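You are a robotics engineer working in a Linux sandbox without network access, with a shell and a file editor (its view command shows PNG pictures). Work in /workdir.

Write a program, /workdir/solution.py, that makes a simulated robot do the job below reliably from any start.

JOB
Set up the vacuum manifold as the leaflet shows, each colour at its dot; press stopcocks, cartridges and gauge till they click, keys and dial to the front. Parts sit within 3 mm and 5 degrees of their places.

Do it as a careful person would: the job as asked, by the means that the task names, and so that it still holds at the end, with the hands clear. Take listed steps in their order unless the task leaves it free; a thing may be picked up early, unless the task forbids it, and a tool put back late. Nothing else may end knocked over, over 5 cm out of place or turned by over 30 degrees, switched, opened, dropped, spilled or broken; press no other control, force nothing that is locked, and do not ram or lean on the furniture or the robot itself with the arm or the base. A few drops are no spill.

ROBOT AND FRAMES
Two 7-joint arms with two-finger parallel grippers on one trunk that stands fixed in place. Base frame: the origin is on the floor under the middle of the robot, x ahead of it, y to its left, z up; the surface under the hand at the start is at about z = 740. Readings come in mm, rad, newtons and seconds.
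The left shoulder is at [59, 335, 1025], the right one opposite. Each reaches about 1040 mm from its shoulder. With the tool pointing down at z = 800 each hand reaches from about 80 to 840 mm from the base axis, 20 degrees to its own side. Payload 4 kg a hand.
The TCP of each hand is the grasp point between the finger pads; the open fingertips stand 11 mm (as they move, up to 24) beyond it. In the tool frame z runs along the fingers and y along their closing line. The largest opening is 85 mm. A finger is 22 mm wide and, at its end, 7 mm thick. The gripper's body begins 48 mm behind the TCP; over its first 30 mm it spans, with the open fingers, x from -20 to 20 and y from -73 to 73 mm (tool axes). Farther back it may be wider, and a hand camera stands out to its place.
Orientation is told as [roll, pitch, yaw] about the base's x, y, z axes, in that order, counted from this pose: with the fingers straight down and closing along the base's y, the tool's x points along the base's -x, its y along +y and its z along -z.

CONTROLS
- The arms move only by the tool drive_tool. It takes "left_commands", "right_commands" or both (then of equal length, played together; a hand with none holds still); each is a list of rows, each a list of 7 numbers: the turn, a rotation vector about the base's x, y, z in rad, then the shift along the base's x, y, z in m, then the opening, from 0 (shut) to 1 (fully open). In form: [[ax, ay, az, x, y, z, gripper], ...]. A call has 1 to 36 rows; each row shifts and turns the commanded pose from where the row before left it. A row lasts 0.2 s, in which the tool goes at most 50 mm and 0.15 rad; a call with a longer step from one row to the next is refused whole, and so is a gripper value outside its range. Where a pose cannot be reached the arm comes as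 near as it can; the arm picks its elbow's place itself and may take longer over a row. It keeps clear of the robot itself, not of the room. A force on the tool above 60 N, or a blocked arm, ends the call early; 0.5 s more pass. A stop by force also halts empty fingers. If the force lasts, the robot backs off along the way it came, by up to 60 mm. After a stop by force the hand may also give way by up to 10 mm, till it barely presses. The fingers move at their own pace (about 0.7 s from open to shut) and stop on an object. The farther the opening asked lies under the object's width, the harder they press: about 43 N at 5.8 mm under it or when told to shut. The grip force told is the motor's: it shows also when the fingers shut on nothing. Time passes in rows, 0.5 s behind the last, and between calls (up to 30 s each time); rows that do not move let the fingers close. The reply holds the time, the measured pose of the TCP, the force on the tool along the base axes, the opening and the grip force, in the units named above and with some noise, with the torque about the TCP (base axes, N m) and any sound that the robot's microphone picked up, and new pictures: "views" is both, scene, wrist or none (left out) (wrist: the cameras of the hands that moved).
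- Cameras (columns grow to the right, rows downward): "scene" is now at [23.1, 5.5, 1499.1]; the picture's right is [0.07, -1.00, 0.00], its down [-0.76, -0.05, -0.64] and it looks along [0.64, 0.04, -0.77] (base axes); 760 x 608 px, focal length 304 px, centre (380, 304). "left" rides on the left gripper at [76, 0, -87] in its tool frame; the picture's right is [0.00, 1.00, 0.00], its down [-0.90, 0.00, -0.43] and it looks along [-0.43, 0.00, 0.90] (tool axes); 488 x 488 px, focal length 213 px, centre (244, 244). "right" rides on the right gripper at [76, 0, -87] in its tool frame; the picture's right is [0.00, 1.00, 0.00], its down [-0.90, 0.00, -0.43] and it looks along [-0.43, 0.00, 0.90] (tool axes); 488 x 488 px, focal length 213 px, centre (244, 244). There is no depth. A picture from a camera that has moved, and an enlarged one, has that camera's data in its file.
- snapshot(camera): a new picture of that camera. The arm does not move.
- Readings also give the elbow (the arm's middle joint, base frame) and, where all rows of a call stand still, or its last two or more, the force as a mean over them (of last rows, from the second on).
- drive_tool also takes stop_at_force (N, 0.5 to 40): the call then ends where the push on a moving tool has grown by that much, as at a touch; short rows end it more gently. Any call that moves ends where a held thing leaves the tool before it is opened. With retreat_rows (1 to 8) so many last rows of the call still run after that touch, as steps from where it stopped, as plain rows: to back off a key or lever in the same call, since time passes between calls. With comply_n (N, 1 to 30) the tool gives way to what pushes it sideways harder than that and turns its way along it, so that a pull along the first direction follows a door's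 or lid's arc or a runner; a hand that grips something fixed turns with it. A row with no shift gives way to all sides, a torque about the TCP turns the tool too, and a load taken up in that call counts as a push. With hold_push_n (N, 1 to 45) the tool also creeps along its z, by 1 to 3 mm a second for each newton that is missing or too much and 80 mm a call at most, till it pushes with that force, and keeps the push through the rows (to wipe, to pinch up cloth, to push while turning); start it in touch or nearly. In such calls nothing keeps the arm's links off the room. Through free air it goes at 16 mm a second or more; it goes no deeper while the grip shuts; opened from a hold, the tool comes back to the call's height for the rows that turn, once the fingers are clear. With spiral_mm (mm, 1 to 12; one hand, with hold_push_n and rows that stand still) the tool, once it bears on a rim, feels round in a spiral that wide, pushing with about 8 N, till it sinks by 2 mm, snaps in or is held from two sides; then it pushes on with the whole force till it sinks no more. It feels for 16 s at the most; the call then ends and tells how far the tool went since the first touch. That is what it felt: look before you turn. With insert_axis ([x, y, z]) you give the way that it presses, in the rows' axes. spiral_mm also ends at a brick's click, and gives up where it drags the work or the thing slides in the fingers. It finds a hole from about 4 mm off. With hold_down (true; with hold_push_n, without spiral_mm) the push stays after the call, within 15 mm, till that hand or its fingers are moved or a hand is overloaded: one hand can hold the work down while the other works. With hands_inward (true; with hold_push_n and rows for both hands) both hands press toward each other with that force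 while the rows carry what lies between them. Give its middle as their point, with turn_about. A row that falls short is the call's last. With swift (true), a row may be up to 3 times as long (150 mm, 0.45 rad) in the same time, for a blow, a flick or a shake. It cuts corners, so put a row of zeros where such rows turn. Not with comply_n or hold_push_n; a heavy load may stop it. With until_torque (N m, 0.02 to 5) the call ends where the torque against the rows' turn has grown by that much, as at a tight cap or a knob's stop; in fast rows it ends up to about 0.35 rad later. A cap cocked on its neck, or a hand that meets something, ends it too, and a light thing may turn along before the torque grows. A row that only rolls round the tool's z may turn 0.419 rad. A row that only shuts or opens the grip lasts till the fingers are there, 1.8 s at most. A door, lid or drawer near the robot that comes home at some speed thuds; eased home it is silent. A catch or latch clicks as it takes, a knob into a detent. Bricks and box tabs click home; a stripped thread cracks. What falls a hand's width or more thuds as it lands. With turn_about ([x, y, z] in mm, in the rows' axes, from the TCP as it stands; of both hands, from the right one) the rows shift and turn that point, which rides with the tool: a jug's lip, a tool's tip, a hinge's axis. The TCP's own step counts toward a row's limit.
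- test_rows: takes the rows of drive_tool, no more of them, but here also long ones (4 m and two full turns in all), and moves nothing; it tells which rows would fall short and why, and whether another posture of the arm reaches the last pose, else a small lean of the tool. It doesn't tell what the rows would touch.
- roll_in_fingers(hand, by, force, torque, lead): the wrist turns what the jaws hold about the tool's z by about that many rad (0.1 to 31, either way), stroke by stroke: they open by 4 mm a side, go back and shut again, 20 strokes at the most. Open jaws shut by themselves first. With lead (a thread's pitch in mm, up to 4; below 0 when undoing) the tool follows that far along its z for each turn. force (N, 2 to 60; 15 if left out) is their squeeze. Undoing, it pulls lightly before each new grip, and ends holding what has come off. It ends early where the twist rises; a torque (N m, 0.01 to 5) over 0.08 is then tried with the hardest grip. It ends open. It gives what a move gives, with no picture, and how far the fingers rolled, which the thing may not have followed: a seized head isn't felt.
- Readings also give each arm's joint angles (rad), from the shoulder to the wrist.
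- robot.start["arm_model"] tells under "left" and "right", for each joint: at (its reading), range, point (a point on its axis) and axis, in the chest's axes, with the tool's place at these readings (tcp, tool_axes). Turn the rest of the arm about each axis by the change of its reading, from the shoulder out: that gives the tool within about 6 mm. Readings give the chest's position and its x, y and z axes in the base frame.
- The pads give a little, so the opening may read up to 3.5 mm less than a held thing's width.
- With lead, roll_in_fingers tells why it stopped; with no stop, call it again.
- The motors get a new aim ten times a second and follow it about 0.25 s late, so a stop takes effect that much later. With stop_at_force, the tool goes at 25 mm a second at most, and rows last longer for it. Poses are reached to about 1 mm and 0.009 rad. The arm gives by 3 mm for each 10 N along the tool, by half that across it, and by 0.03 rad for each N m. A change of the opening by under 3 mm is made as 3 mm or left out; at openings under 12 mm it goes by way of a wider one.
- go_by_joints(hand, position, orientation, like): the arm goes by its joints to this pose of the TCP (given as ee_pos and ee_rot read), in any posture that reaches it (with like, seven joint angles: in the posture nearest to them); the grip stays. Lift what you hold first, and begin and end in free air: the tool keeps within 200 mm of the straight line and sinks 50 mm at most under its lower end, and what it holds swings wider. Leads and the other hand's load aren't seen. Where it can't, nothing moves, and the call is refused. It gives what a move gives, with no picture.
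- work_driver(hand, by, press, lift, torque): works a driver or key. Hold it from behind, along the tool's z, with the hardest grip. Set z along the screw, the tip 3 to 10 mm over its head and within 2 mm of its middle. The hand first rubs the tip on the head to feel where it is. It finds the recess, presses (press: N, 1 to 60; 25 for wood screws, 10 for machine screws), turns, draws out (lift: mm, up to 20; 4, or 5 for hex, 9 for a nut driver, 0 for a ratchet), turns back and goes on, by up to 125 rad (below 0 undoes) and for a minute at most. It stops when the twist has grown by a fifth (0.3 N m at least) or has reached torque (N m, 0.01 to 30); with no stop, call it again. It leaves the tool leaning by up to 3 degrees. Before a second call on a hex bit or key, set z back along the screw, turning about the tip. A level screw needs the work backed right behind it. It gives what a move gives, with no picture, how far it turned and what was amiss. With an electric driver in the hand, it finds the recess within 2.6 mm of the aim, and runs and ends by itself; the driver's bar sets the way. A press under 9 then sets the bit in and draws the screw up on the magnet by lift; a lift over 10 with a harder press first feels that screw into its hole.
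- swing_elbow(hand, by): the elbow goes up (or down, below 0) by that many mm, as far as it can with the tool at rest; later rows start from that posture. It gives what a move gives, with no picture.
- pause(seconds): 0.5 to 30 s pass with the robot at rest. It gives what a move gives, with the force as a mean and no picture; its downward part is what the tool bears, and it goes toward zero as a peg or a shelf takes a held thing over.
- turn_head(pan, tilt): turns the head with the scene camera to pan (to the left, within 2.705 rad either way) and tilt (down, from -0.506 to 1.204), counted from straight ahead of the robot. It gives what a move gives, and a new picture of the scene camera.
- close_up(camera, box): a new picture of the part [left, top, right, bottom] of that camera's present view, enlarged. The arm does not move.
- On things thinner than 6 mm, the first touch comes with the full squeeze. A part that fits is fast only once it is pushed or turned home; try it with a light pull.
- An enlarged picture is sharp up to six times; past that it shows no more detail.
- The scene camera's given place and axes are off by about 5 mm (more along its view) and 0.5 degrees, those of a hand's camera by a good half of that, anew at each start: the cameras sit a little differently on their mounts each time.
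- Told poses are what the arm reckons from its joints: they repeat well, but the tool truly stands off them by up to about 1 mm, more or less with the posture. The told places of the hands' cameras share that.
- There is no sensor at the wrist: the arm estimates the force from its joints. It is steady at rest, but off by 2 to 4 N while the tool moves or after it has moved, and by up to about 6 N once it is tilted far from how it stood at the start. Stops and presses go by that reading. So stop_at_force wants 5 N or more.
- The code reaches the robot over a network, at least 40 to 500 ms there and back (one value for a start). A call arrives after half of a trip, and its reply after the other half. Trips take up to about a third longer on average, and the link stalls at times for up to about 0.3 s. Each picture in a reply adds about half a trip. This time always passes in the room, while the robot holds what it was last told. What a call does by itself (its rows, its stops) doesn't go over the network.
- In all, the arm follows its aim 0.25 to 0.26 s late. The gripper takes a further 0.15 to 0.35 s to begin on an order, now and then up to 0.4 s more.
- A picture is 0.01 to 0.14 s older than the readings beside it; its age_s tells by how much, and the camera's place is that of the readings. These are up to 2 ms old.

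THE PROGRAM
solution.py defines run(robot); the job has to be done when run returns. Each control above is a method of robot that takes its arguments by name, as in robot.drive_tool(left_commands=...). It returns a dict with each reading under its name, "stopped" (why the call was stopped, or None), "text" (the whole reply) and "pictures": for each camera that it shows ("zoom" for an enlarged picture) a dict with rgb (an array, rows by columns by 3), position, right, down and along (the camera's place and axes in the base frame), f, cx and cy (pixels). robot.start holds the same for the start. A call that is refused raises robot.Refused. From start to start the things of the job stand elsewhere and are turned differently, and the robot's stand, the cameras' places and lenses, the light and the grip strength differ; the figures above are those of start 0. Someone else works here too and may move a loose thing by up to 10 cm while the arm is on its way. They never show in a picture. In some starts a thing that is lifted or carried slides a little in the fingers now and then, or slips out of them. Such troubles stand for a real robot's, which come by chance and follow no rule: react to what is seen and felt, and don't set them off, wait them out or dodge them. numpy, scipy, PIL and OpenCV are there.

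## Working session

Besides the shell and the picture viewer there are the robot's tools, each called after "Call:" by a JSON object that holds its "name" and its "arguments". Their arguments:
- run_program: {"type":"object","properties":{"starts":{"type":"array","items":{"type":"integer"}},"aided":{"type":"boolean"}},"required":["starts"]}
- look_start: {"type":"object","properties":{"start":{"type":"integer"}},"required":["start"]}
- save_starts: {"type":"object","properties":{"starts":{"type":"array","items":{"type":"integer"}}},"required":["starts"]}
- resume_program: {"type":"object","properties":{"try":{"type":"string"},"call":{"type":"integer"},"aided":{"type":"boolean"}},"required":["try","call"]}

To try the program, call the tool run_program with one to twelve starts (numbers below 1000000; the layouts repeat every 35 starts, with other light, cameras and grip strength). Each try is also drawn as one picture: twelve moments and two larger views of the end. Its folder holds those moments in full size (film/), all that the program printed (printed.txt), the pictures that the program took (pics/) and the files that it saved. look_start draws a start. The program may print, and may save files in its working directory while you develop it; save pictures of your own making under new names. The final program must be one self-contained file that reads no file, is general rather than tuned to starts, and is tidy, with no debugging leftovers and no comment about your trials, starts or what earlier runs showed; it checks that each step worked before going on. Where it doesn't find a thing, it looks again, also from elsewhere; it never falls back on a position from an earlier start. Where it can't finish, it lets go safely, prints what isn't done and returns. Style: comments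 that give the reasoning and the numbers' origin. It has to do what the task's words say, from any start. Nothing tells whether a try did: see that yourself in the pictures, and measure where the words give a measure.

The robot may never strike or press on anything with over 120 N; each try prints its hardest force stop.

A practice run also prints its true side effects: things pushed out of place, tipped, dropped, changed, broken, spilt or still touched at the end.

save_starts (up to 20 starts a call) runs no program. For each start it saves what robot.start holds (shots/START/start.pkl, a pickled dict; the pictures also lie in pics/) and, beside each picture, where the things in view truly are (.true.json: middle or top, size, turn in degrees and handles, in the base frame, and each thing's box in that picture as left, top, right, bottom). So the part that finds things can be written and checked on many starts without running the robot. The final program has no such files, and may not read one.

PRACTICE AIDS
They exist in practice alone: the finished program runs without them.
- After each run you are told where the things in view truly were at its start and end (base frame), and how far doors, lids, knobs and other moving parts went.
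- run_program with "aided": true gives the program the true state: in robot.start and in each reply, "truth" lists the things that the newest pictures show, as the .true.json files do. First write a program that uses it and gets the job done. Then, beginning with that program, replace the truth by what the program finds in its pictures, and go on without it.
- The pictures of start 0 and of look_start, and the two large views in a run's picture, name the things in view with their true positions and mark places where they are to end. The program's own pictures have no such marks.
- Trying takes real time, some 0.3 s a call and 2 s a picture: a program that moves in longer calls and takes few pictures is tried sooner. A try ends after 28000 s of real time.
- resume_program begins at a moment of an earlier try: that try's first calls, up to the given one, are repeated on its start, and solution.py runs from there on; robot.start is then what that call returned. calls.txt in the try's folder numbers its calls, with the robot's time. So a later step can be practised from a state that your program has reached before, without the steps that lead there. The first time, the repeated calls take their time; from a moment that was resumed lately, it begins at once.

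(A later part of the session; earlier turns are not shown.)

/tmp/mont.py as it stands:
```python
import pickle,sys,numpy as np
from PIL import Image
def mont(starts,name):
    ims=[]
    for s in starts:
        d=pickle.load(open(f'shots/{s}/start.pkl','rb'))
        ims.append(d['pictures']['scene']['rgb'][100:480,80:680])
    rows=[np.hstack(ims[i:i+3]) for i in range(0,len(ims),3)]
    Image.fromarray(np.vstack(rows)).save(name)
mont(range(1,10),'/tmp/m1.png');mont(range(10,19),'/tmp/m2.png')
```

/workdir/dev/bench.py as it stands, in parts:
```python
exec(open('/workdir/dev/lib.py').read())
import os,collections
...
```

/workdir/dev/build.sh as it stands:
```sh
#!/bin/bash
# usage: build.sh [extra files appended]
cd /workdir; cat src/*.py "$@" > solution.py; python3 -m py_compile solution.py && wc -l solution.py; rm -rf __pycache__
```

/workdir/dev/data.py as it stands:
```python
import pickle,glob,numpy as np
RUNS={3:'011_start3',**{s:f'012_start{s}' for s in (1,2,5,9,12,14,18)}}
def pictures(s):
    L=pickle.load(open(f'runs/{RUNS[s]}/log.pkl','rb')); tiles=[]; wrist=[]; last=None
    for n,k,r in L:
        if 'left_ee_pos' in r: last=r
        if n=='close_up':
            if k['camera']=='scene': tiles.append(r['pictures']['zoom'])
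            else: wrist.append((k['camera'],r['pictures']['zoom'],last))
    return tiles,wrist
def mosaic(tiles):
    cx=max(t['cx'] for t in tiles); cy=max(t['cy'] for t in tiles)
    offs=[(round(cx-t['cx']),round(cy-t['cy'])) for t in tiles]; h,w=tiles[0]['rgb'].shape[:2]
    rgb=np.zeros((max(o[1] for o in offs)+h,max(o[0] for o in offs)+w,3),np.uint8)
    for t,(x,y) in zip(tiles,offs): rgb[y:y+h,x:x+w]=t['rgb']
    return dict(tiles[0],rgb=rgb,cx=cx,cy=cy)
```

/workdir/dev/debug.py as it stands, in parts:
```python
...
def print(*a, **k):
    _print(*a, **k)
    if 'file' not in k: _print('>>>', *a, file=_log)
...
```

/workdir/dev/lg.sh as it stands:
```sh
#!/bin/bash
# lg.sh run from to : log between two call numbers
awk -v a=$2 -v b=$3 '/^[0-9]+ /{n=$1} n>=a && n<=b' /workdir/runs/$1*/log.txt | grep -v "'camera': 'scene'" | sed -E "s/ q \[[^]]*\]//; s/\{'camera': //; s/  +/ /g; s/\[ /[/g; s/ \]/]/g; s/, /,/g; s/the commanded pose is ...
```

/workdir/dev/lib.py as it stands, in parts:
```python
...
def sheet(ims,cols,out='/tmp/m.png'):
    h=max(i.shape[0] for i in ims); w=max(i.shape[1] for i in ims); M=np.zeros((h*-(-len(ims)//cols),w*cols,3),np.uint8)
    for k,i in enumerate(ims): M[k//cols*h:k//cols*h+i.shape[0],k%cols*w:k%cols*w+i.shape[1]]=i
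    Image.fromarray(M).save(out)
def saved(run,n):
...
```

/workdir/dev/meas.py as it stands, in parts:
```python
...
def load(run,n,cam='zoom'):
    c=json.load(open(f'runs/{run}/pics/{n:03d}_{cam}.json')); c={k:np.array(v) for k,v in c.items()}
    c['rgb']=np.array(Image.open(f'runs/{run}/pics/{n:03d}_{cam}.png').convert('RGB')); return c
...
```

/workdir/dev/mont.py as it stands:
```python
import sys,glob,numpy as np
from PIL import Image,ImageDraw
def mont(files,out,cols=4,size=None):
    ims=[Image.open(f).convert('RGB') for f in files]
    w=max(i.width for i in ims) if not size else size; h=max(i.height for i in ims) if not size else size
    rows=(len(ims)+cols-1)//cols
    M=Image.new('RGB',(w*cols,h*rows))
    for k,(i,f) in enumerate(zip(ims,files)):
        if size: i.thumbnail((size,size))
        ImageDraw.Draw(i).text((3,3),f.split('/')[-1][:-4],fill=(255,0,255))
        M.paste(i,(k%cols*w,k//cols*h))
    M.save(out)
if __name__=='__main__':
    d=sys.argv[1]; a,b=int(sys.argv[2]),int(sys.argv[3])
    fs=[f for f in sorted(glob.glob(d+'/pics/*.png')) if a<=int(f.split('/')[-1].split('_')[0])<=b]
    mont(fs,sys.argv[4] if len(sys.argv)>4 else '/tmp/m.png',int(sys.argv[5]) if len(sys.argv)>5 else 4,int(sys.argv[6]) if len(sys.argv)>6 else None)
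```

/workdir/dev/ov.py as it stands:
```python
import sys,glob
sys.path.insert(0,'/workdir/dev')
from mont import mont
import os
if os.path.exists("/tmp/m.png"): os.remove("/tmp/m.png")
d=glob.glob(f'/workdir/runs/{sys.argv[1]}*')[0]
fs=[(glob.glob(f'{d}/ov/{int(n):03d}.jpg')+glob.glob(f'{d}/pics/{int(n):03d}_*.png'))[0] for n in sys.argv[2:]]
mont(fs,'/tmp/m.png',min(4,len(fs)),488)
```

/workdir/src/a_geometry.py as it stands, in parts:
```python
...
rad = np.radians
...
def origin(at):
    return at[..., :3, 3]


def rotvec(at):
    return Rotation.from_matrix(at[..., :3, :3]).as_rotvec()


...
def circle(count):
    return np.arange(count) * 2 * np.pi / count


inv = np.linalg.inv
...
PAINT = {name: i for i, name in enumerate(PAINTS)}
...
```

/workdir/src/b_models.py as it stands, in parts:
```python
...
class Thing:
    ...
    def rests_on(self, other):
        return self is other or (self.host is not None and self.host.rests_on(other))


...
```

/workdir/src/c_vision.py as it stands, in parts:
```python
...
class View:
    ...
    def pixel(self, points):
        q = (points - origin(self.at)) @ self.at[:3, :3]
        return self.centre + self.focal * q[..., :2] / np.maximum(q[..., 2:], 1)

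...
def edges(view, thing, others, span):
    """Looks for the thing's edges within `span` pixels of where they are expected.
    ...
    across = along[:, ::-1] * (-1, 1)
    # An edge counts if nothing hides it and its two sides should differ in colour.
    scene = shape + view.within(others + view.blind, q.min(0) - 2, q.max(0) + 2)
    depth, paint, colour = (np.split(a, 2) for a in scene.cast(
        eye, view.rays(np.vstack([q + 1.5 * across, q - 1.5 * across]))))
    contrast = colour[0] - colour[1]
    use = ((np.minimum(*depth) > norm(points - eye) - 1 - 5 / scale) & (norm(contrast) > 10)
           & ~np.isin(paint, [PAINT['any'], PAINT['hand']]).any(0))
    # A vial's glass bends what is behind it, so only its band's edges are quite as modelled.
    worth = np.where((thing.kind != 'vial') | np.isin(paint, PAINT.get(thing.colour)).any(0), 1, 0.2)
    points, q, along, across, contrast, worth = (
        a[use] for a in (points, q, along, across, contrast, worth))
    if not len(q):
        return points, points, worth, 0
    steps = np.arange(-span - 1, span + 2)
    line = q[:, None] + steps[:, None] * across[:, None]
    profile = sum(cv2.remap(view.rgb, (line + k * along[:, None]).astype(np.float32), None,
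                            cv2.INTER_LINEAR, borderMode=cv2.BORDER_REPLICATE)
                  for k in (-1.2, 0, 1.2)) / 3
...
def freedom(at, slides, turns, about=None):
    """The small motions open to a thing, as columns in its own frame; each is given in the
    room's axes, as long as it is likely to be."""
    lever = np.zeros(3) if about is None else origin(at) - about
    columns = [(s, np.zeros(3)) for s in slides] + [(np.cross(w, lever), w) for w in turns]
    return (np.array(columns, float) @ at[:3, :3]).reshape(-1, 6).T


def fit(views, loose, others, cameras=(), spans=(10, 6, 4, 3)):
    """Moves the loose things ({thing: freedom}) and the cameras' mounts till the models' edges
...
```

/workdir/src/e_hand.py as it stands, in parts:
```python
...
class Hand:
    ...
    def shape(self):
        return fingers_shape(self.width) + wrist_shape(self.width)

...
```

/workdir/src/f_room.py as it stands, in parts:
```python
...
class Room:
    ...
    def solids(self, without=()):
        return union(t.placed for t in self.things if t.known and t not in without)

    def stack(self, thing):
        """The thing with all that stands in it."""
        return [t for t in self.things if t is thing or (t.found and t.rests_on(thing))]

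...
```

```bash
cd /workdir; python3 - <<'E'
p='src/f_room.py'; s=open(p).read()
s=s.replace("return [t for t in self.things if t is thing or (t.found and t.rests_on(thing))]","return [thing] + [t for t in self.things if t.found and t.host and t.host.rests_on(thing)]")
open(p,'w').write(s)
E
dev/build.sh dev/debug.py; python3 -m pyflakes --version; cat dev/t3.py
```

```text
1613 solution.py
from lib import *
from data import *
from layouts import layout
import time,pickle
class Rb: Refused=Exception
ims=[]
_s=search
def search(view,labels,thing,*a):
    r=_s(view,labels,thing,*a); S.setdefault(thing.name,[]).append(round(float(r[0]),2)); return r
import lib; lib.search=search
_f=fit
def fit(*a,**k):
    q=_f(*a,**k)
    for t in q: S.setdefault(t.name,[]).append(f"q{q[t]:.2f}")
    return q
lib.fit=fit
for s in map(int,sys.argv[1:]):
    L=layout(s); rb=Rb(); rb.start=pickle.load(open(f'shots/{s}/start.pkl','rb')); room=Room(Link(rb)); S={}
    t,wr=pictures(s); v=View(mosaic(t),room.camera,union([])).balance(box((0,1),(0,1),(-2,-1),'any')); t0=time.time()
    room.take_stock(v); room.base.at is None and print(S); off=origin(room.base.at)-L['base'][0]; out=[]
    for t in room.things:
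        k=' '.join(t.name.split()[::-1])
        if t.at is None: out.append(f'{t.name} MISSING {S.get(t.name)}')
        elif k in L: e=norm(origin(t.at)-L[k][0]-off); out.append(f'{t.kind[0]}{e:.0f}/{' '.join(map(str,S.get(t.name,[])))}'+(' WRONG' if e>8 else ''))
        else: out.append(f'{t.name} {origin(t.at)[:2].round()} {np.degrees(heading(t.at)):.0f} {S.get(t.name)}')
    print(s,f'{time.time()-t0:.0f}s',*out)
python3.13: No module named pyflakes
```

Call:
{"name": "run_program", "arguments": {"starts": [0]}}

```text
start 0: the program ran to its end; ended at 374 s after 228 calls; force stops 0; side effects: vm chamber is still touched; picture: runs/016_start0/film.png
truly, at the start (base frame, mm): manifold base middle [551.0, 89.0, 759.0], turned -172.0 degrees; red catch vial middle [768.0, -178.0, 766.0], turned -8.0 degrees; yellow catch vial middle [843.0, 216.0, 766.0], turned -2.0 degrees; green catch vial middle [815.0, -82.0, 766.0], turned -72.0 degrees; blue catch vial middle [746.0, 172.0, 766.0], turned -84.0 degrees; black catch vial middle [768.0, 107.0, 766.0], turned 121.0 degrees; glass chamber middle [534.0, 310.0, 775.0], turned -118.0 degrees; manifold top plate middle [776.0, 379.0, 754.0], turned 77.0 degrees; red luer stopcock middle [602.0, -95.0, 765.0], turned -95.0 degrees; red silica cartridge middle [697.0, -345.0, 780.0], turned -94.0 degrees; yellow luer stopcock middle [595.0, -179.0, 765.0], turned -95.0 degrees; yellow silica cartridge middle [702.0, -261.0, 780.0], turned -94.0 degrees; green luer stopcock middle [606.0, -54.0, 765.0], turned -95.0 degrees; green silica cartridge middle [705.0, -219.0, 780.0], turned -94.0 degrees; blue luer stopcock middle [592.0, -221.0, 765.0], turned -95.0 degrees; blue silica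 cartridge middle [707.0, -177.0, 780.0], turned -94.0 degrees
truly, at the end (base frame, mm): manifold base middle [551.0, 89.0, 759.0], turned -172.0 degrees; red catch vial middle [647.0, 102.0, 787.0], turned 24.0 degrees; yellow catch vial middle [614.0, 97.0, 787.0], turned 33.0 degrees; green catch vial middle [580.0, 93.0, 787.0], turned -94.0 degrees; blue catch vial middle [547.0, 88.0, 787.0], turned -123.0 degrees; black catch vial middle [513.0, 83.0, 787.0], turned 162.0 degrees; glass chamber middle [380.0, 560.0, 964.0], turned -145.0 degrees; manifold top plate middle [776.0, 379.0, 754.0], turned 77.0 degrees; red luer stopcock middle [602.0, -95.0, 765.0], turned -95.0 degrees; red silica cartridge middle [697.0, -345.0, 780.0], turned -94.0 degrees; yellow luer stopcock middle [595.0, -179.0, 765.0], turned -95.0 degrees; yellow silica cartridge middle [702.0, -261.0, 780.0], turned -94.0 degrees; green luer stopcock middle [606.0, -54.0, 765.0], turned -95.0 degrees; green silica cartridge middle [705.0, -219.0, 780.0], turned -94.0 degrees; blue luer stopcock middle [592.0, -221.0, 765.0], turned -95.0 degrees; blue silica cartridge middle [707.0, -177.0, 780.0], turned -94.0 degrees
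the blue vial does not go in
blue vial clicked False
blue vial [ 0.2  0.4 -1.4] [ 0.1 -0.5 -5.3] 0.5
red vial clicked False
red vial [-0.2 -0.5 -0.7] [-0.7 -0.8  5.3] 1.1
black vial clicked False
black vial [ 0.2 -0.3  1. ] [ 0.6  0.2 -5. ] 0.7
yellow vial clicked False
yellow vial [ 0.7 -0.   2. ] [1.2 1.2 7.4] 1.7
green vial clicked False
green vial [-0.7 -0.1 -0.1] [-0.   0.2  4.4] 0.2
the chamber does not show between the fingers
the chamber does not show between the fingers
the chamber does not show between the fingers
the chamber does not show between the fingers
the chamber does not show between the fingers
the chamber does not show between the fingers
gave up on the chamber
```

```bash
cd /workdir; dev/lg.sh 016 34 48 | cut -c1-150| head -40; echo ...; dev/lg.sh 016 200 214 | head -40
```

```text
34 close_up 'left','box': [168,194,330,356]}
 fit blue vial q0.87 d [1.46 -0.75 0.] [-0. -0. 6.8] at [746.4 170.5 740.] 6.8
35 t97 l drive 4 [0. 0. 23.] at [743.1,173.7,818.2] F [0.0,1.4,1.2] w 17.3 43.0
== approach left cpu19
36 t100 l drive 13 [-195.8 -81.4 31.1] at [546.9,92.6,848.6] F [2.2,1.5,-1.0] w 17.3 42.4
37 close_up 'left','box': [167,187,329,349]}
 fit base q0.85 d [-0.49 -1.34 0.] [0. 0. 0.2] at [561.1 88.4 740.] -171.4
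 fit blue vial q0.78 d [0.11 -0.44 0.13] [-0. -0. -1.8] at [547.6 87.6 793.5] -38.5
38 t101 l drive 1 [-0.3 -1.2 0.5] at [547.0,91.6,849.9] F [1.8,1.3,-0.4] w 17.3 42.5
39 t102 l drive 3 [0. 0. -11.] at [546.7,90.9,838.0] F [1.5,-0.5,0.6] w 17.3 42.3
40 close_up 'left','box': [166,187,328,349]}
 fit base q0.84 d [-0.04 0.21 0.] [0. 0. 0.] at [561.1 88.6 740.] -171.4
 fit blue vial q0.70 d [-0.12 0.44 0.27] [0.2 0. -1.7] at [547.4 86.4 783.2] -38.3
== enter left cpu19
41 t104 l drive 1 [-0.2 0.4 -1.2] at [546.8,91.3,837.5] F [0.3,0.2,0.6] w 17.3 42.6
42 t106 l drive 14 [0. 0. -26.7] at [546.7,91.4,830.4] F [-0.3,0.4,2.0] w 17.3 42.6 stopped in row 7 (left hand): the force on the tool changed by as 
43 t106 l drive 1 [0. 0. 6.4] at [546.6,91.5,836.7] F [-0.3,-0.7,0.0] w 17.3 42.7
44 t107 l drive 1 [1.1 -0.2 0.1] at [547.5,91.5,836.3] F [-0.4,-0.5,0.8] w 17.3 42.9
45 t109 l drive 13 [0. 0. -25.5] at [546.9,91.1,830.3] F [-1.8,-0.6,2.0] w 17.3 42.8 stopped in row 7 (left hand): the force on the tool changed by as
46 t110 l drive 1 [0. 0. 6.5] at [548.5,91.4,836.9] F [1.8,-0.2,0.2] w 17.3 42.7
47 t111 l drive 1 [-1.4 0.9 -0.1] at [545.5,92.5,835.8] F [2.2,0.3,-1.5] w 17.3 42.6
48 t112 l drive 1 [1.6 -0.2 1.] at [548.0,91.8,837.5] F [2.4,0.2,-1.5] w 17.3 42.7
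...
200 t322 r drive 1 [0.5 0.9 -0.5] at [579.0,93.2,837.6] F [-1.0,0.5,2.0] w 17.9 42.4
201 t325 r drive 14 [0. 0. -26.4] at [579.0,93.9,815.8] F [-1.4,-1.8,7.2] w 17.9 42.3
202 t326 r drive 1 [-0.1 -0.6 3.3] at [578.7,93.9,815.8] F [-0.4,-0.9,3.6] w 17.9 42.9
203 t327 r drive 1 [0. 0. 0.] at [578.5,93.8,814.4] F [-1.9,0.9,1.7] w 25.6 0.1
204 t329 r drive 4 [0. 0. 40.] at [578.6,93.6,855.2] F [-2.3,-0.8,0.5] w 25.6 0.1
>>> green vial clicked False
== check right green vial cpu26
205 t334 r drive 25 [-46.6 -51.2 -8.2] at [531.7,41.9,845.9] F [-0.6,0.7,2.3] w 25.6 0.1
206 close_up 'right','box': [213,116,375,278]}
 fit base q0.77 d [0.19 0.43 0.] [0. 0. -0.2] at [562.2 89.9 740.] -171.8
 fit green vial q0.76 d [-0.68 0.14 -0.08] [0. 0.2 4.4] at [581.5 92.9 760.9] -17.5
>>> green vial [-0.7 -0.1 -0.1] [-0. 0.2 4.4] 0.2
== install chamber cpu26
== pick chamber cpu26
== plan chamber cpu26
 plan left cost 0.0 width 58 lean 0 direct
207 t340 r drive 22 [-111.7 -371.9 154.1] at [419.7,-329.1,1001.5] F [-1.0,0.4,1.9] w 25.6 0.0
208 t344 l drive 16 [203.9 -250.2 -84.9] at [583.4,310.0,914.8] F [0.4,0.7,0.9] w 65.6 0.0
209 snapshot 'left'}
 fit chamber q0.85 d [-0.32 -0.36 0.] [0. 0. 0.4] at [533.5 309.6 740.] -117.8
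== plan chamber cpu26
 plan left cost 0.0 width 58 lean 0 direct
210 t346 l drive 7 [-49.9 -0.4 -73.3] at [533.6,309.8,841.2] F [1.3,2.8,-1.1] w 65.6 0.1
211 close_up 'left','box': [79,72,460,453]}
 fit chamber q0.98 d [0.47 0.27 0.] [0. 0. -0.2] at [534. 309.9 740.] -118.0
212 t349 l drive 8 [0. 0. -36.7] at [533.8,309.8,804.6] F [2.0,0.7,1.0] w 65.6 0.2
213 t350 l drive 1 [0. 0. 0.] at [533.7,310.0,804.7] F [1.0,1.7,1.9] w 57.9 42.5
214 close_up 'left','box': [0,0,488,488]}
 fit chamber q0.95 d [0.24 -0.63 0.] [0. 0. 0.1] at [533.9 309.4 740.] -117.9
```

```bash
cd /workdir; dev/lg.sh 016 49 112 | grep -v "^ *$" | cut -c1-120 | awk 'NR<=6 || /close|fit|>>>|==/ || /drive 1[0-9] /' | head -50; dev/lg.sh 016 215 219;  python3 dev/ov.py 016 34 40 217 214 ; ls runs/016*/ov | tr '\n' ' ' | cut -c1-400
```

```text
49 t112 l drive 1 [-0.9 0.5 -0.7] at [546.6,92.9,836.4] F [2.5,-0.6,-1.7] w 17.3 42.9
50 t114 l drive 13 [0. 0. -25.6] at [546.6,91.5,830.4] F [1.5,-1.9,-1.6] w 17.3 43.0 stopped in row 7 (left hand): the f
51 t115 l drive 1 [0. 0. 6.4] at [547.1,93.3,835.7] F [0.2,-0.1,-2.1] w 17.3 42.2
52 t116 l drive 1 [-1.2 -1. 1.1] at [545.7,91.3,837.7] F [0.8,0.0,-2.5] w 17.3 42.8
53 t117 l drive 1 [0.2 1. -0.9] at [545.9,92.4,836.5] F [0.8,-0.6,-2.2] w 17.3 43.0
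54 t118 l drive 13 [0. 0. -25.7] at [546.0,91.6,830.2] F [1.6,-3.5,0.5] w 17.3 42.1 stopped in row 6 (left hand): the fo
58 t123 l drive 13 [0. 0. -25.9] at [545.4,91.2,830.0] F [1.6,-0.1,1.1] w 17.3 42.7 stopped in row 7 (left hand): the fo
61 t126 l drive 14 [0. 0. -26.3] at [546.1,90.5,829.7] F [1.2,1.8,1.2] w 17.3 43.0 stopped in row 7 (left hand): the for
64 t130 l drive 13 [0. 0. -25.9] at [546.9,90.1,829.8] F [1.4,0.5,-0.9] w 17.3 42.3 stopped in row 7 (left hand): the fo
69 t135 l drive 14 [0. 0. -26.3] at [549.5,90.7,833.8] F [1.4,0.3,-1.1] w 17.3 43.1 stopped in row 6 (left hand): the fo
72 t138 l drive 13 [0. 0. -25.6] at [549.1,92.7,834.0] F [2.5,0.5,1.1] w 17.3 42.9 stopped in row 5 (left hand): the for
75 t142 l drive 13 [0. 0. -25.3] at [547.0,91.6,830.2] F [0.5,-1.4,2.8] w 17.3 42.4 stopped in row 7 (left hand): the fo
79 t146 l drive 13 [0. 0. -25.5] at [545.8,91.4,830.0] F [0.6,-3.2,0.7] w 17.3 42.7 stopped in row 7 (left hand): the fo
84 t152 l drive 14 [0. 0. -26.5] at [545.4,91.2,829.9] F [0.4,-1.6,1.7] w 17.3 43.0 stopped in row 8 (left hand): the fo
88 t156 l drive 13 [0. 0. -25.7] at [545.3,91.1,829.8] F [0.4,-0.1,0.8] w 17.3 42.8 stopped in row 7 (left hand): the fo
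93 t161 l drive 14 [0. 0. -26.3] at [545.9,90.1,829.2] F [0.9,0.2,-1.0] w 17.3 42.7 stopped in row 8 (left hand): the fo
96 t165 l drive 14 [0. 0. -26.3] at [546.7,89.7,831.8] F [1.1,1.5,-0.7] w 17.3 42.7 stopped in row 6 (left hand): the fo
99 t168 l drive 13 [0. 0. -25.] at [546.9,89.9,831.3] F [1.2,1.7,1.9] w 17.3 42.6 stopped in row 6 (left hand): the forc
102 t171 l drive 13 [0. 0. -25.4] at [547.4,89.5,832.3] F [0.6,1.7,-0.1] w 17.3 43.1 stopped in row 6 (left hand): the f
>>> the blue vial does not go in
== approach left cpu19
105 close_up 'left','box': [166,187,328,349]}
 fit base q0.84 d [0.1 0.04 0.] [0. 0. 0.] at [561.2 88.6 740.] -171.4
 fit blue vial q0.83 d [0.13 -0.01 0.12] [0.1 0. -0.6] at [548. 86.7 794.4] -37.0
109 close_up 'left','box': [166,187,328,349]}
 fit base q0.87 d [-0.12 -0.06 0.] [0. 0. 0.] at [561.1 88.6 740.] -171.4
 fit blue vial q0.74 d [-0.25 0.16 0.24] [0.2 0. -0.2] at [547.5 86.7 783.1] -36.8
== enter left cpu20
110 t179 l drive 14 [0. 0. -27.1] at [546.6,91.1,829.6] F [0.8,1.2,1.8] w 17.3 42.9 stopped in row 8 (left hand): the fo
112 t183 l drive 13 [0. 0. -25.8] at [546.5,91.1,815.7] F [0.9,0.6,-0.2] w 17.3 43.1 stopped in row 13 (left hand): the 
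215 t352 l drive 3 [0. 0. 12.] at [533.7,309.9,816.8] F [1.3,0.8,-2.5] w 57.9 42.1
== approach left cpu27
216 t356 l drive 16 [28.8 -219.4 75.9] at [562.3,90.4,893.0] F [1.5,0.1,-4.5] w 57.9 42.2
217 close_up 'left','box': [0,0,488,488]}
 fit base q0.66 d [-1.28 -0.21 0.] [0. 0. 0.4] at [560.9 89.7 740.] -171.5
 fit chamber q0.35 d [-0.02 -1.44 -0.25] [-0. 0.2 0.3] at [562.1 88.4 828.1] -171.1
>>> the chamber does not show between the fingers
== approach left cpu27
218 t358 l drive 5 [-1.1 -0.2 -0.3] at [561.5,90.4,892.6] F [1.5,0.3,-4.7] w 57.9 42.2
219 close_up 'left','box': [0,0,488,488]}
 fit base q0.66 d [-0.16 -0.19 0.] [0. 0. 0.] at [560.7 89.5 740.] -171.5
 fit chamber q0.35 d [-0.18 -1.57 -0.2] [-0. 0.2 0.3] at [561.1 88.3 827.7] -171.1
>>> the chamber does not show between the fingers
== approach left cpu28
011.jpg 011.pkl 013.jpg 013.pkl 015.jpg 015.pkl 017.jpg 017.pkl 020.jpg 020.pkl 022.jpg 022.pkl 025.jpg 025.pkl 028.jpg 028.pkl 030.jpg 030.pkl 034.jpg 034.pkl 037.jpg 037.pkl 040.jpg 040.pkl 105.jpg 105.pkl 109.jpg 109.pkl 116.jpg 116.pkl 119.jpg 119.pkl 121.jpg 121.pkl 127.jpg 127.pkl 130.jpg 130.pkl 133.jpg 133.pkl 140.jpg 140.pkl 143.jpg 143.pkl 145.jpg 145.pkl 149.jpg 149.pkl 152.jpg 152.pkl 
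```

View /tmp/m.png

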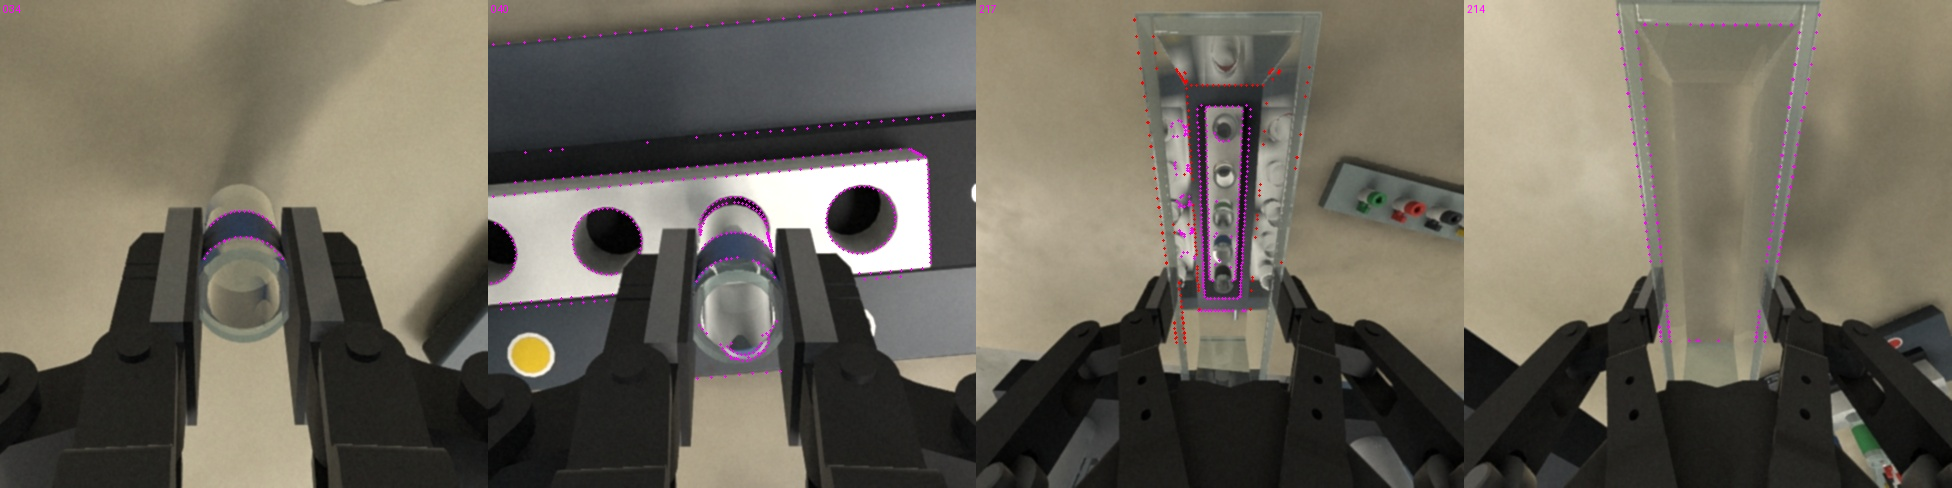

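```bash
cd /workdir; grep -l "spiral\|hold_push" runs/*/solution.py; sed -n 40,43p runs/016*/calls.txt | cut -c1-200; cat > solution.py <<'E'
import numpy as np
def run(robot):
    def show(tag, r):
        extra = [l for l in r['text'].split('\n') if l and not l.startswith(('left', 'right', 'chest', 'head', 'clock'))]
        print(tag, r['clock'], r['left_ee_pos'], r['left_contact_force'], *extra)
    def go(d, n=1, **k):
        r = robot.drive_tool(left_commands=[[0,0,0,*(np.array(d)/1000/n),0]]*n, views='none', **k); return r
    p0 = np.array(robot.start['left_ee_pos']); r = robot.start; show('start', r)
    for off in ((0,0),(1.2,0),(-1.2,1),(0,-2),(2.5,1.5),(-3,-2)):
        for _ in range(2): r = go(p0 + (*off, 0) - r['left_ee_pos'], 2)
        r = go((0,0,-26), 13, stop_at_force=8); show(f'touch{off}', r)
        if r['left_ee_pos'][2] > 820:
            r = go((0,0,0), 3, hold_push_n=10, spiral_mm=3, insert_axis=[0,0,-1]); show('  spiral', r)
        r = go((0,0,p0[2]-r['left_ee_pos'][2]), 3); show('  up', r)
E
```

```text
runs/005_start0/solution.py
runs/006_start0/solution.py
runs/007_start0/solution.py
runs/008_start0/solution.py
runs/009_start0/solution.py
runs/010_start0/solution.py
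runs/011_start3/solution.py
runs/012_start1/solution.py
runs/012_start12/solution.py
runs/012_start14/solution.py
runs/012_start18/solution.py
runs/012_start2/solution.py
runs/012_start5/solution.py
runs/012_start9/solution.py
40 102.5 s close_up
41 103.5 s drive_tool
42 105.6 s drive_tool
43 106.3 s drive_tool
```

Call:
{"name": "resume_program", "arguments": {"try": "016_start0", "call": 41}}

```text
start 0: the program ran to its end; ended at 156 s after 28 calls; force stops 0; side effects: vm vial blue is still touched; picture: runs/017_start0/film.png
truly, at the start (base frame, mm): manifold base middle [551.0, 89.0, 759.0], turned -172.0 degrees; red catch vial middle [768.0, -178.0, 766.0], turned -8.0 degrees; yellow catch vial middle [843.0, 216.0, 766.0], turned -2.0 degrees; green catch vial middle [815.0, -82.0, 766.0], turned -72.0 degrees; blue catch vial middle [746.0, 172.0, 766.0], turned -84.0 degrees; black catch vial middle [768.0, 107.0, 766.0], turned 121.0 degrees; glass chamber middle [534.0, 310.0, 775.0], turned -118.0 degrees; manifold top plate middle [776.0, 379.0, 754.0], turned 77.0 degrees; red luer stopcock middle [602.0, -95.0, 765.0], turned -95.0 degrees; red silica cartridge middle [697.0, -345.0, 780.0], turned -94.0 degrees; yellow luer stopcock middle [595.0, -179.0, 765.0], turned -95.0 degrees; yellow silica cartridge middle [702.0, -261.0, 780.0], turned -94.0 degrees; green luer stopcock middle [606.0, -54.0, 765.0], turned -95.0 degrees; green silica cartridge middle [705.0, -219.0, 780.0], turned -94.0 degrees; blue luer stopcock middle [592.0, -221.0, 765.0], turned -95.0 degrees; blue silica cartridge middle [707.0, -177.0, 780.0], turned -94.0 degrees
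truly, at the end (base frame, mm): manifold base middle [551.0, 89.0, 759.0], turned -172.0 degrees; red catch vial middle [768.0, -178.0, 766.0], turned -8.0 degrees; yellow catch vial middle [843.0, 216.0, 766.0], turned -2.0 degrees; green catch vial middle [815.0, -82.0, 766.0], turned -72.0 degrees; blue catch vial middle [544.0, 88.0, 809.0], turned -123.0 degrees; black catch vial middle [768.0, 107.0, 766.0], turned 121.0 degrees; glass chamber middle [534.0, 310.0, 775.0], turned -118.0 degrees; manifold top plate middle [776.0, 379.0, 754.0], turned 77.0 degrees; red luer stopcock middle [602.0, -95.0, 765.0], turned -95.0 degrees; red silica cartridge middle [697.0, -345.0, 780.0], turned -94.0 degrees; yellow luer stopcock middle [595.0, -179.0, 765.0], turned -95.0 degrees; yellow silica cartridge middle [702.0, -261.0, 780.0], turned -94.0 degrees; green luer stopcock middle [606.0, -54.0, 765.0], turned -95.0 degrees; green silica cartridge middle [705.0, -219.0, 780.0], turned -94.0 degrees; blue luer stopcock middle [592.0, -221.0, 765.0], turned -95.0 degrees; blue silica cartridge middle [707.0, -177.0, 780.0], turned -94.0 degrees
pped in row 7 (left hand): the force on the tool changed by as much as was asked; the commanded pose now lies on the row's line, as far along as the tool got
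  spiral 111.5 [546.9, 90.4, 816.3] [1.5, 0.5, -0.3] the left tool went since the first touch: [0.3, -0.9, -14.0] stopped in row 3 (left hand): it sank and bears again, or is held from two sides; the commanded pose is now the measured one
  up 112.7 [547.0, 90.0, 838.0] [1.5, 0.8, -1.9]
touch(1.2, 0) 116.5 [547.1, 90.9, 830.1] [2.4, 0.1, 0.3] stopped in row 7 (left hand): the force on the tool changed by as much as was asked; the commanded pose now lies on the row's line, as far along as the tool got
  spiral 121.1 [547.4, 90.5, 815.9] [1.6, 0.5, 0.5] the left tool went since the first touch: [0.2, -0.6, -13.9] stopped in row 3 (left hand): it sank and bears again, or is held from two sides; the commanded pose is now the measured one
  up 122.3 [547.6, 90.1, 837.7] [0.6, 0.4, 0.3]
touch(-1.2, 1) 126.3 [545.8, 91.3, 830.2] [1.9, -1.1, 1.8] stopped in row 8 (left hand): the force on the tool changed by as much as was asked; the commanded pose now lies on the row's line, as far along as the tool got
  spiral 131.2 [545.9, 89.4, 816.4] [0.4, 0.9, 0.2] the left tool went since the first touch: [0.4, -1.5, -13.8] stopped in row 3 (left hand): it sank and bears again, or is held from two sides; the commanded pose is now the measured one
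  up 132.4 [546.1, 89.5, 837.2] [1.0, 0.5, -0.2]
touch(0, -2) 137.8 [545.9, 89.3, 816.4] [2.0, 0.0, 0.7] stopped in row 13 (left hand): the force on the tool changed by as much as was asked; the commanded pose now lies on the row's line, as far along as the tool got
  up 138.9 [546.6, 89.7, 837.8] [2.1, -0.3, 0.0]
touch(2.5, 1.5) 142.6 [549.6, 92.3, 834.4] [1.2, -0.1, 1.4] stopped in row 6 (left hand): the force on the tool changed by as much as was asked; the commanded pose now lies on the row's line, as far along as the tool got
  spiral 148.0 [546.6, 90.6, 816.2] [0.6, -0.1, 1.6] the left tool went since the first touch: [-2.5, -1.6, -18.0] stopped in row 3 (left hand): it sank and bears again, or is held from two sides; the commanded pose is now the measured one
  up 149.2 [546.9, 90.7, 837.4] [0.5, 1.1, 0.5]
touch(-3, -2) 154.6 [545.3, 90.2, 815.9] [3.8, 0.2, 0.4] stopped in row 13 (left hand): the force on the tool changed by as much as was asked; the commanded pose now lies on the row's line, as far along as the tool got
  up 155.8 [543.6, 90.1, 837.7] [1.0, 1.3, 0.7]
```

```bash
cd /workdir; for r in 007 008 009 010; do echo "== $r"; grep -n "spiral\|hold_push" runs/$r*/solution.py | cut -c1-220; done; for r in 008 009 010; do echo "== $r"; grep -i -B1 -A1 "since the first\|hold\|snap" runs/$r*/printed.txt | cut -c1-230 | head -14; done
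```

```text
== 007
68:        s.cmd[h]=s.pose(h) if (r['stopped'] or 'hold_push_n' in k) else (np.array(p,float),R)
== 008
68:        s.cmd[h]=s.pose(h) if (r['stopped'] or 'hold_push_n' in k) else (np.array(p,float),R)
== 009
68:        s.cmd[h]=s.pose(h) if (r['stopped'] or 'hold_push_n' in k) else (np.array(p,float),R)
== 010
68:        s.cmd[h]=s.pose(h) if (r['stopped'] or 'hold_push_n' in k) else (np.array(p,float),R)
== 008
[648.2 101.4 862.5] left at [648.6, 99.3, 884.0] [-0.009, 0.005, 1.716] F [-5.1, 2.7, 32.0] w 13.4 42.9 None t 59.9 []
[648.2 101.4 860.5] left at [648.6, 99.8, 871.1] [-0.003, 0.005, 1.717] F [-1.8, 0.5, 15.8] w 13.1 42.8 None t 60.7 ['heard: snap']
[648.2 101.4 858.5] left at [648.5, 99.7, 871.1] [-0.005, 0.003, 1.717] F [-3.2, 0.9, 19.7] w 13.1 42.6 None t 61.5 []
== 009
== 010
[647. 102. 868.] left at [647.3, 101.9, 880.2] [-0.004, 0.002, 1.716] F [-3.3, 1.5, 18.0] w 13.4 42.3 None t 55.4 []
[647. 102. 866.] left at [647.9, 101.8, 880.0] [-0.005, 0.002, 1.716] F [-3.4, 1.6, 19.9] w 13.4 43.1 None t 56.2 ['heard: snap']
[647. 102. 864.] left at [647.9, 101.8, 879.0] [-0.007, 0.002, 1.717] F [-3.8, 1.8, 21.8] w 13.4 42.8 None t 56.9 []
```

```bash
cd /workdir; python3 - <<'E'
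import json,glob
d=json.load(open(glob.glob('shots/0/pics/*scene*.true.json')[0]))
print(type(d)); t=d if isinstance(d,list) else d.get('things',d)
print(json.dumps(t[:2] if isinstance(t,list) else t)[:700]); print([x['name'] for x in t])
names=set()
for f in glob.glob('shots/*/pics/*.true.json'):
    d=json.load(open(f)); t=d if isinstance(d,list) else d.get('things',d)
    names|={x['name'] for x in t}
print(names)
E
python3 - <<'E'
p='/workdir/src/c_vision.py'; s=open(p).read()
s=s.replace("""    # A vial's glass bends what is behind it, so only its band's edges are quite as modelled.
    worth = np.where((thing.kind != 'vial') | np.isin(paint, PAINT.get(thing.colour)).any(0), 1, 0.2)
""","""    # Glass bends and mirrors what is behind it, so its edges count fully only against the table.
    plain = (np.isin(paint, [PAINT['table'], PAINT['glass']]).all(0)
             | np.isin(paint, PAINT.get(thing.colour)).any(0) | (PAINT['glass'] not in shape.paint))
    worth = np.where(plain, 1, 0.15)
""")
open(p,'w').write(s)
E
cat > /tmp/a.py <<'E'
exec(open('/workdir/dev/lib.py').read())
ims=[]
for run,n in (('016',217),('014',263),('014',266),('014',273)):
    v,room=saved(run,n); t=room.chamber; a=t.at
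    for span in (4,8):
        t.at=a
        q=fit([v],{t:freedom(a,[2*X,2*Y,2*Z],rad([2*X,2*Y,2*Z]))},room.solids([t]),spans=(span,span,4,4,3))[t]
        print(run,n,span,round(q,2),origin(inv(a)@t.at),np.degrees(rotvec(inv(a)@t.at)))
    im=np.clip(v.rgb,0,255).astype(np.uint8).copy()
    P,_,w,_=edges(v,t,room.solids([t]),3)
    for p,ww in zip(v.pixel(P),w): cv2.circle(im,tuple(np.round(p).astype(int).tolist()),1,(255,0,255) if ww>.5 else (0,255,0),-1)
    ims.append(cv2.resize(im,(488,488)))
sheet(ims,4)
E
python3 /tmp/a.py
```

```text
<class 'dict'>
[{"name": "manifold base", "centre": [551.0, 89.0, 759.0], "size": [290.0, 110.0, 39.0], "yaw": -172.0, "tilt": 0, "foot_top_z": [740.0, 779.0], "box": [345, 292, 385, 374]}, {"name": "red catch vial", "centre": [768.0, -178.0, 766.0], "size": [18.0, 18.0, 52.0], "yaw": -8.0, "tilt": 0, "foot_top_z": [740.0, 792.0], "box": [445, 271, 453, 285]}]
['manifold base', 'red catch vial', 'yellow catch vial', 'green catch vial', 'blue catch vial', 'black catch vial', 'glass chamber', 'manifold top plate', 'red luer stopcock', 'red silica cartridge', 'yellow luer stopcock', 'yellow silica cartridge', 'green luer stopcock', 'green silica cartridge', 'blue luer stopcock', 'blue silica cartridge']
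{'glass chamber', 'yellow silica cartridge', 'blue luer stopcock', 'red catch vial', 'green silica cartridge', 'manifold base', 'blue silica cartridge', 'yellow catch vial', 'green catch vial', 'blue catch vial', 'manifold top plate', 'red luer stopcock', 'red silica cartridge', 'green luer stopcock', 'yellow luer stopcock', 'black catch vial'}
016 217 4 0.48 [-0.04  0.71 -2.42] [-0.22  1.22 -0.03]
016 217 8 0.51 [-1.98  0.97 -5.1 ] [ 0.74  2.89 -0.53]
014 263 4 0.59 [-0.7  -0.32 -0.05] [-0.25  0.47 -0.02]
014 263 8 0.59 [-0.7  -0.33 -0.06] [-0.25  0.47 -0.02]
014 266 4 0.65 [-0.62 -0.32  0.41] [-0.37 -0.31  0.02]
014 266 8 0.65 [-0.63 -0.31  0.46] [-0.36 -0.34  0.02]
014 273 4 0.66 [-1.07 -0.78  0.25] [-1.39  0.44 -0.33]
014 273 8 0.67 [-1.57 -0.94  0.24] [-1.54  0.17 -0.19]
```

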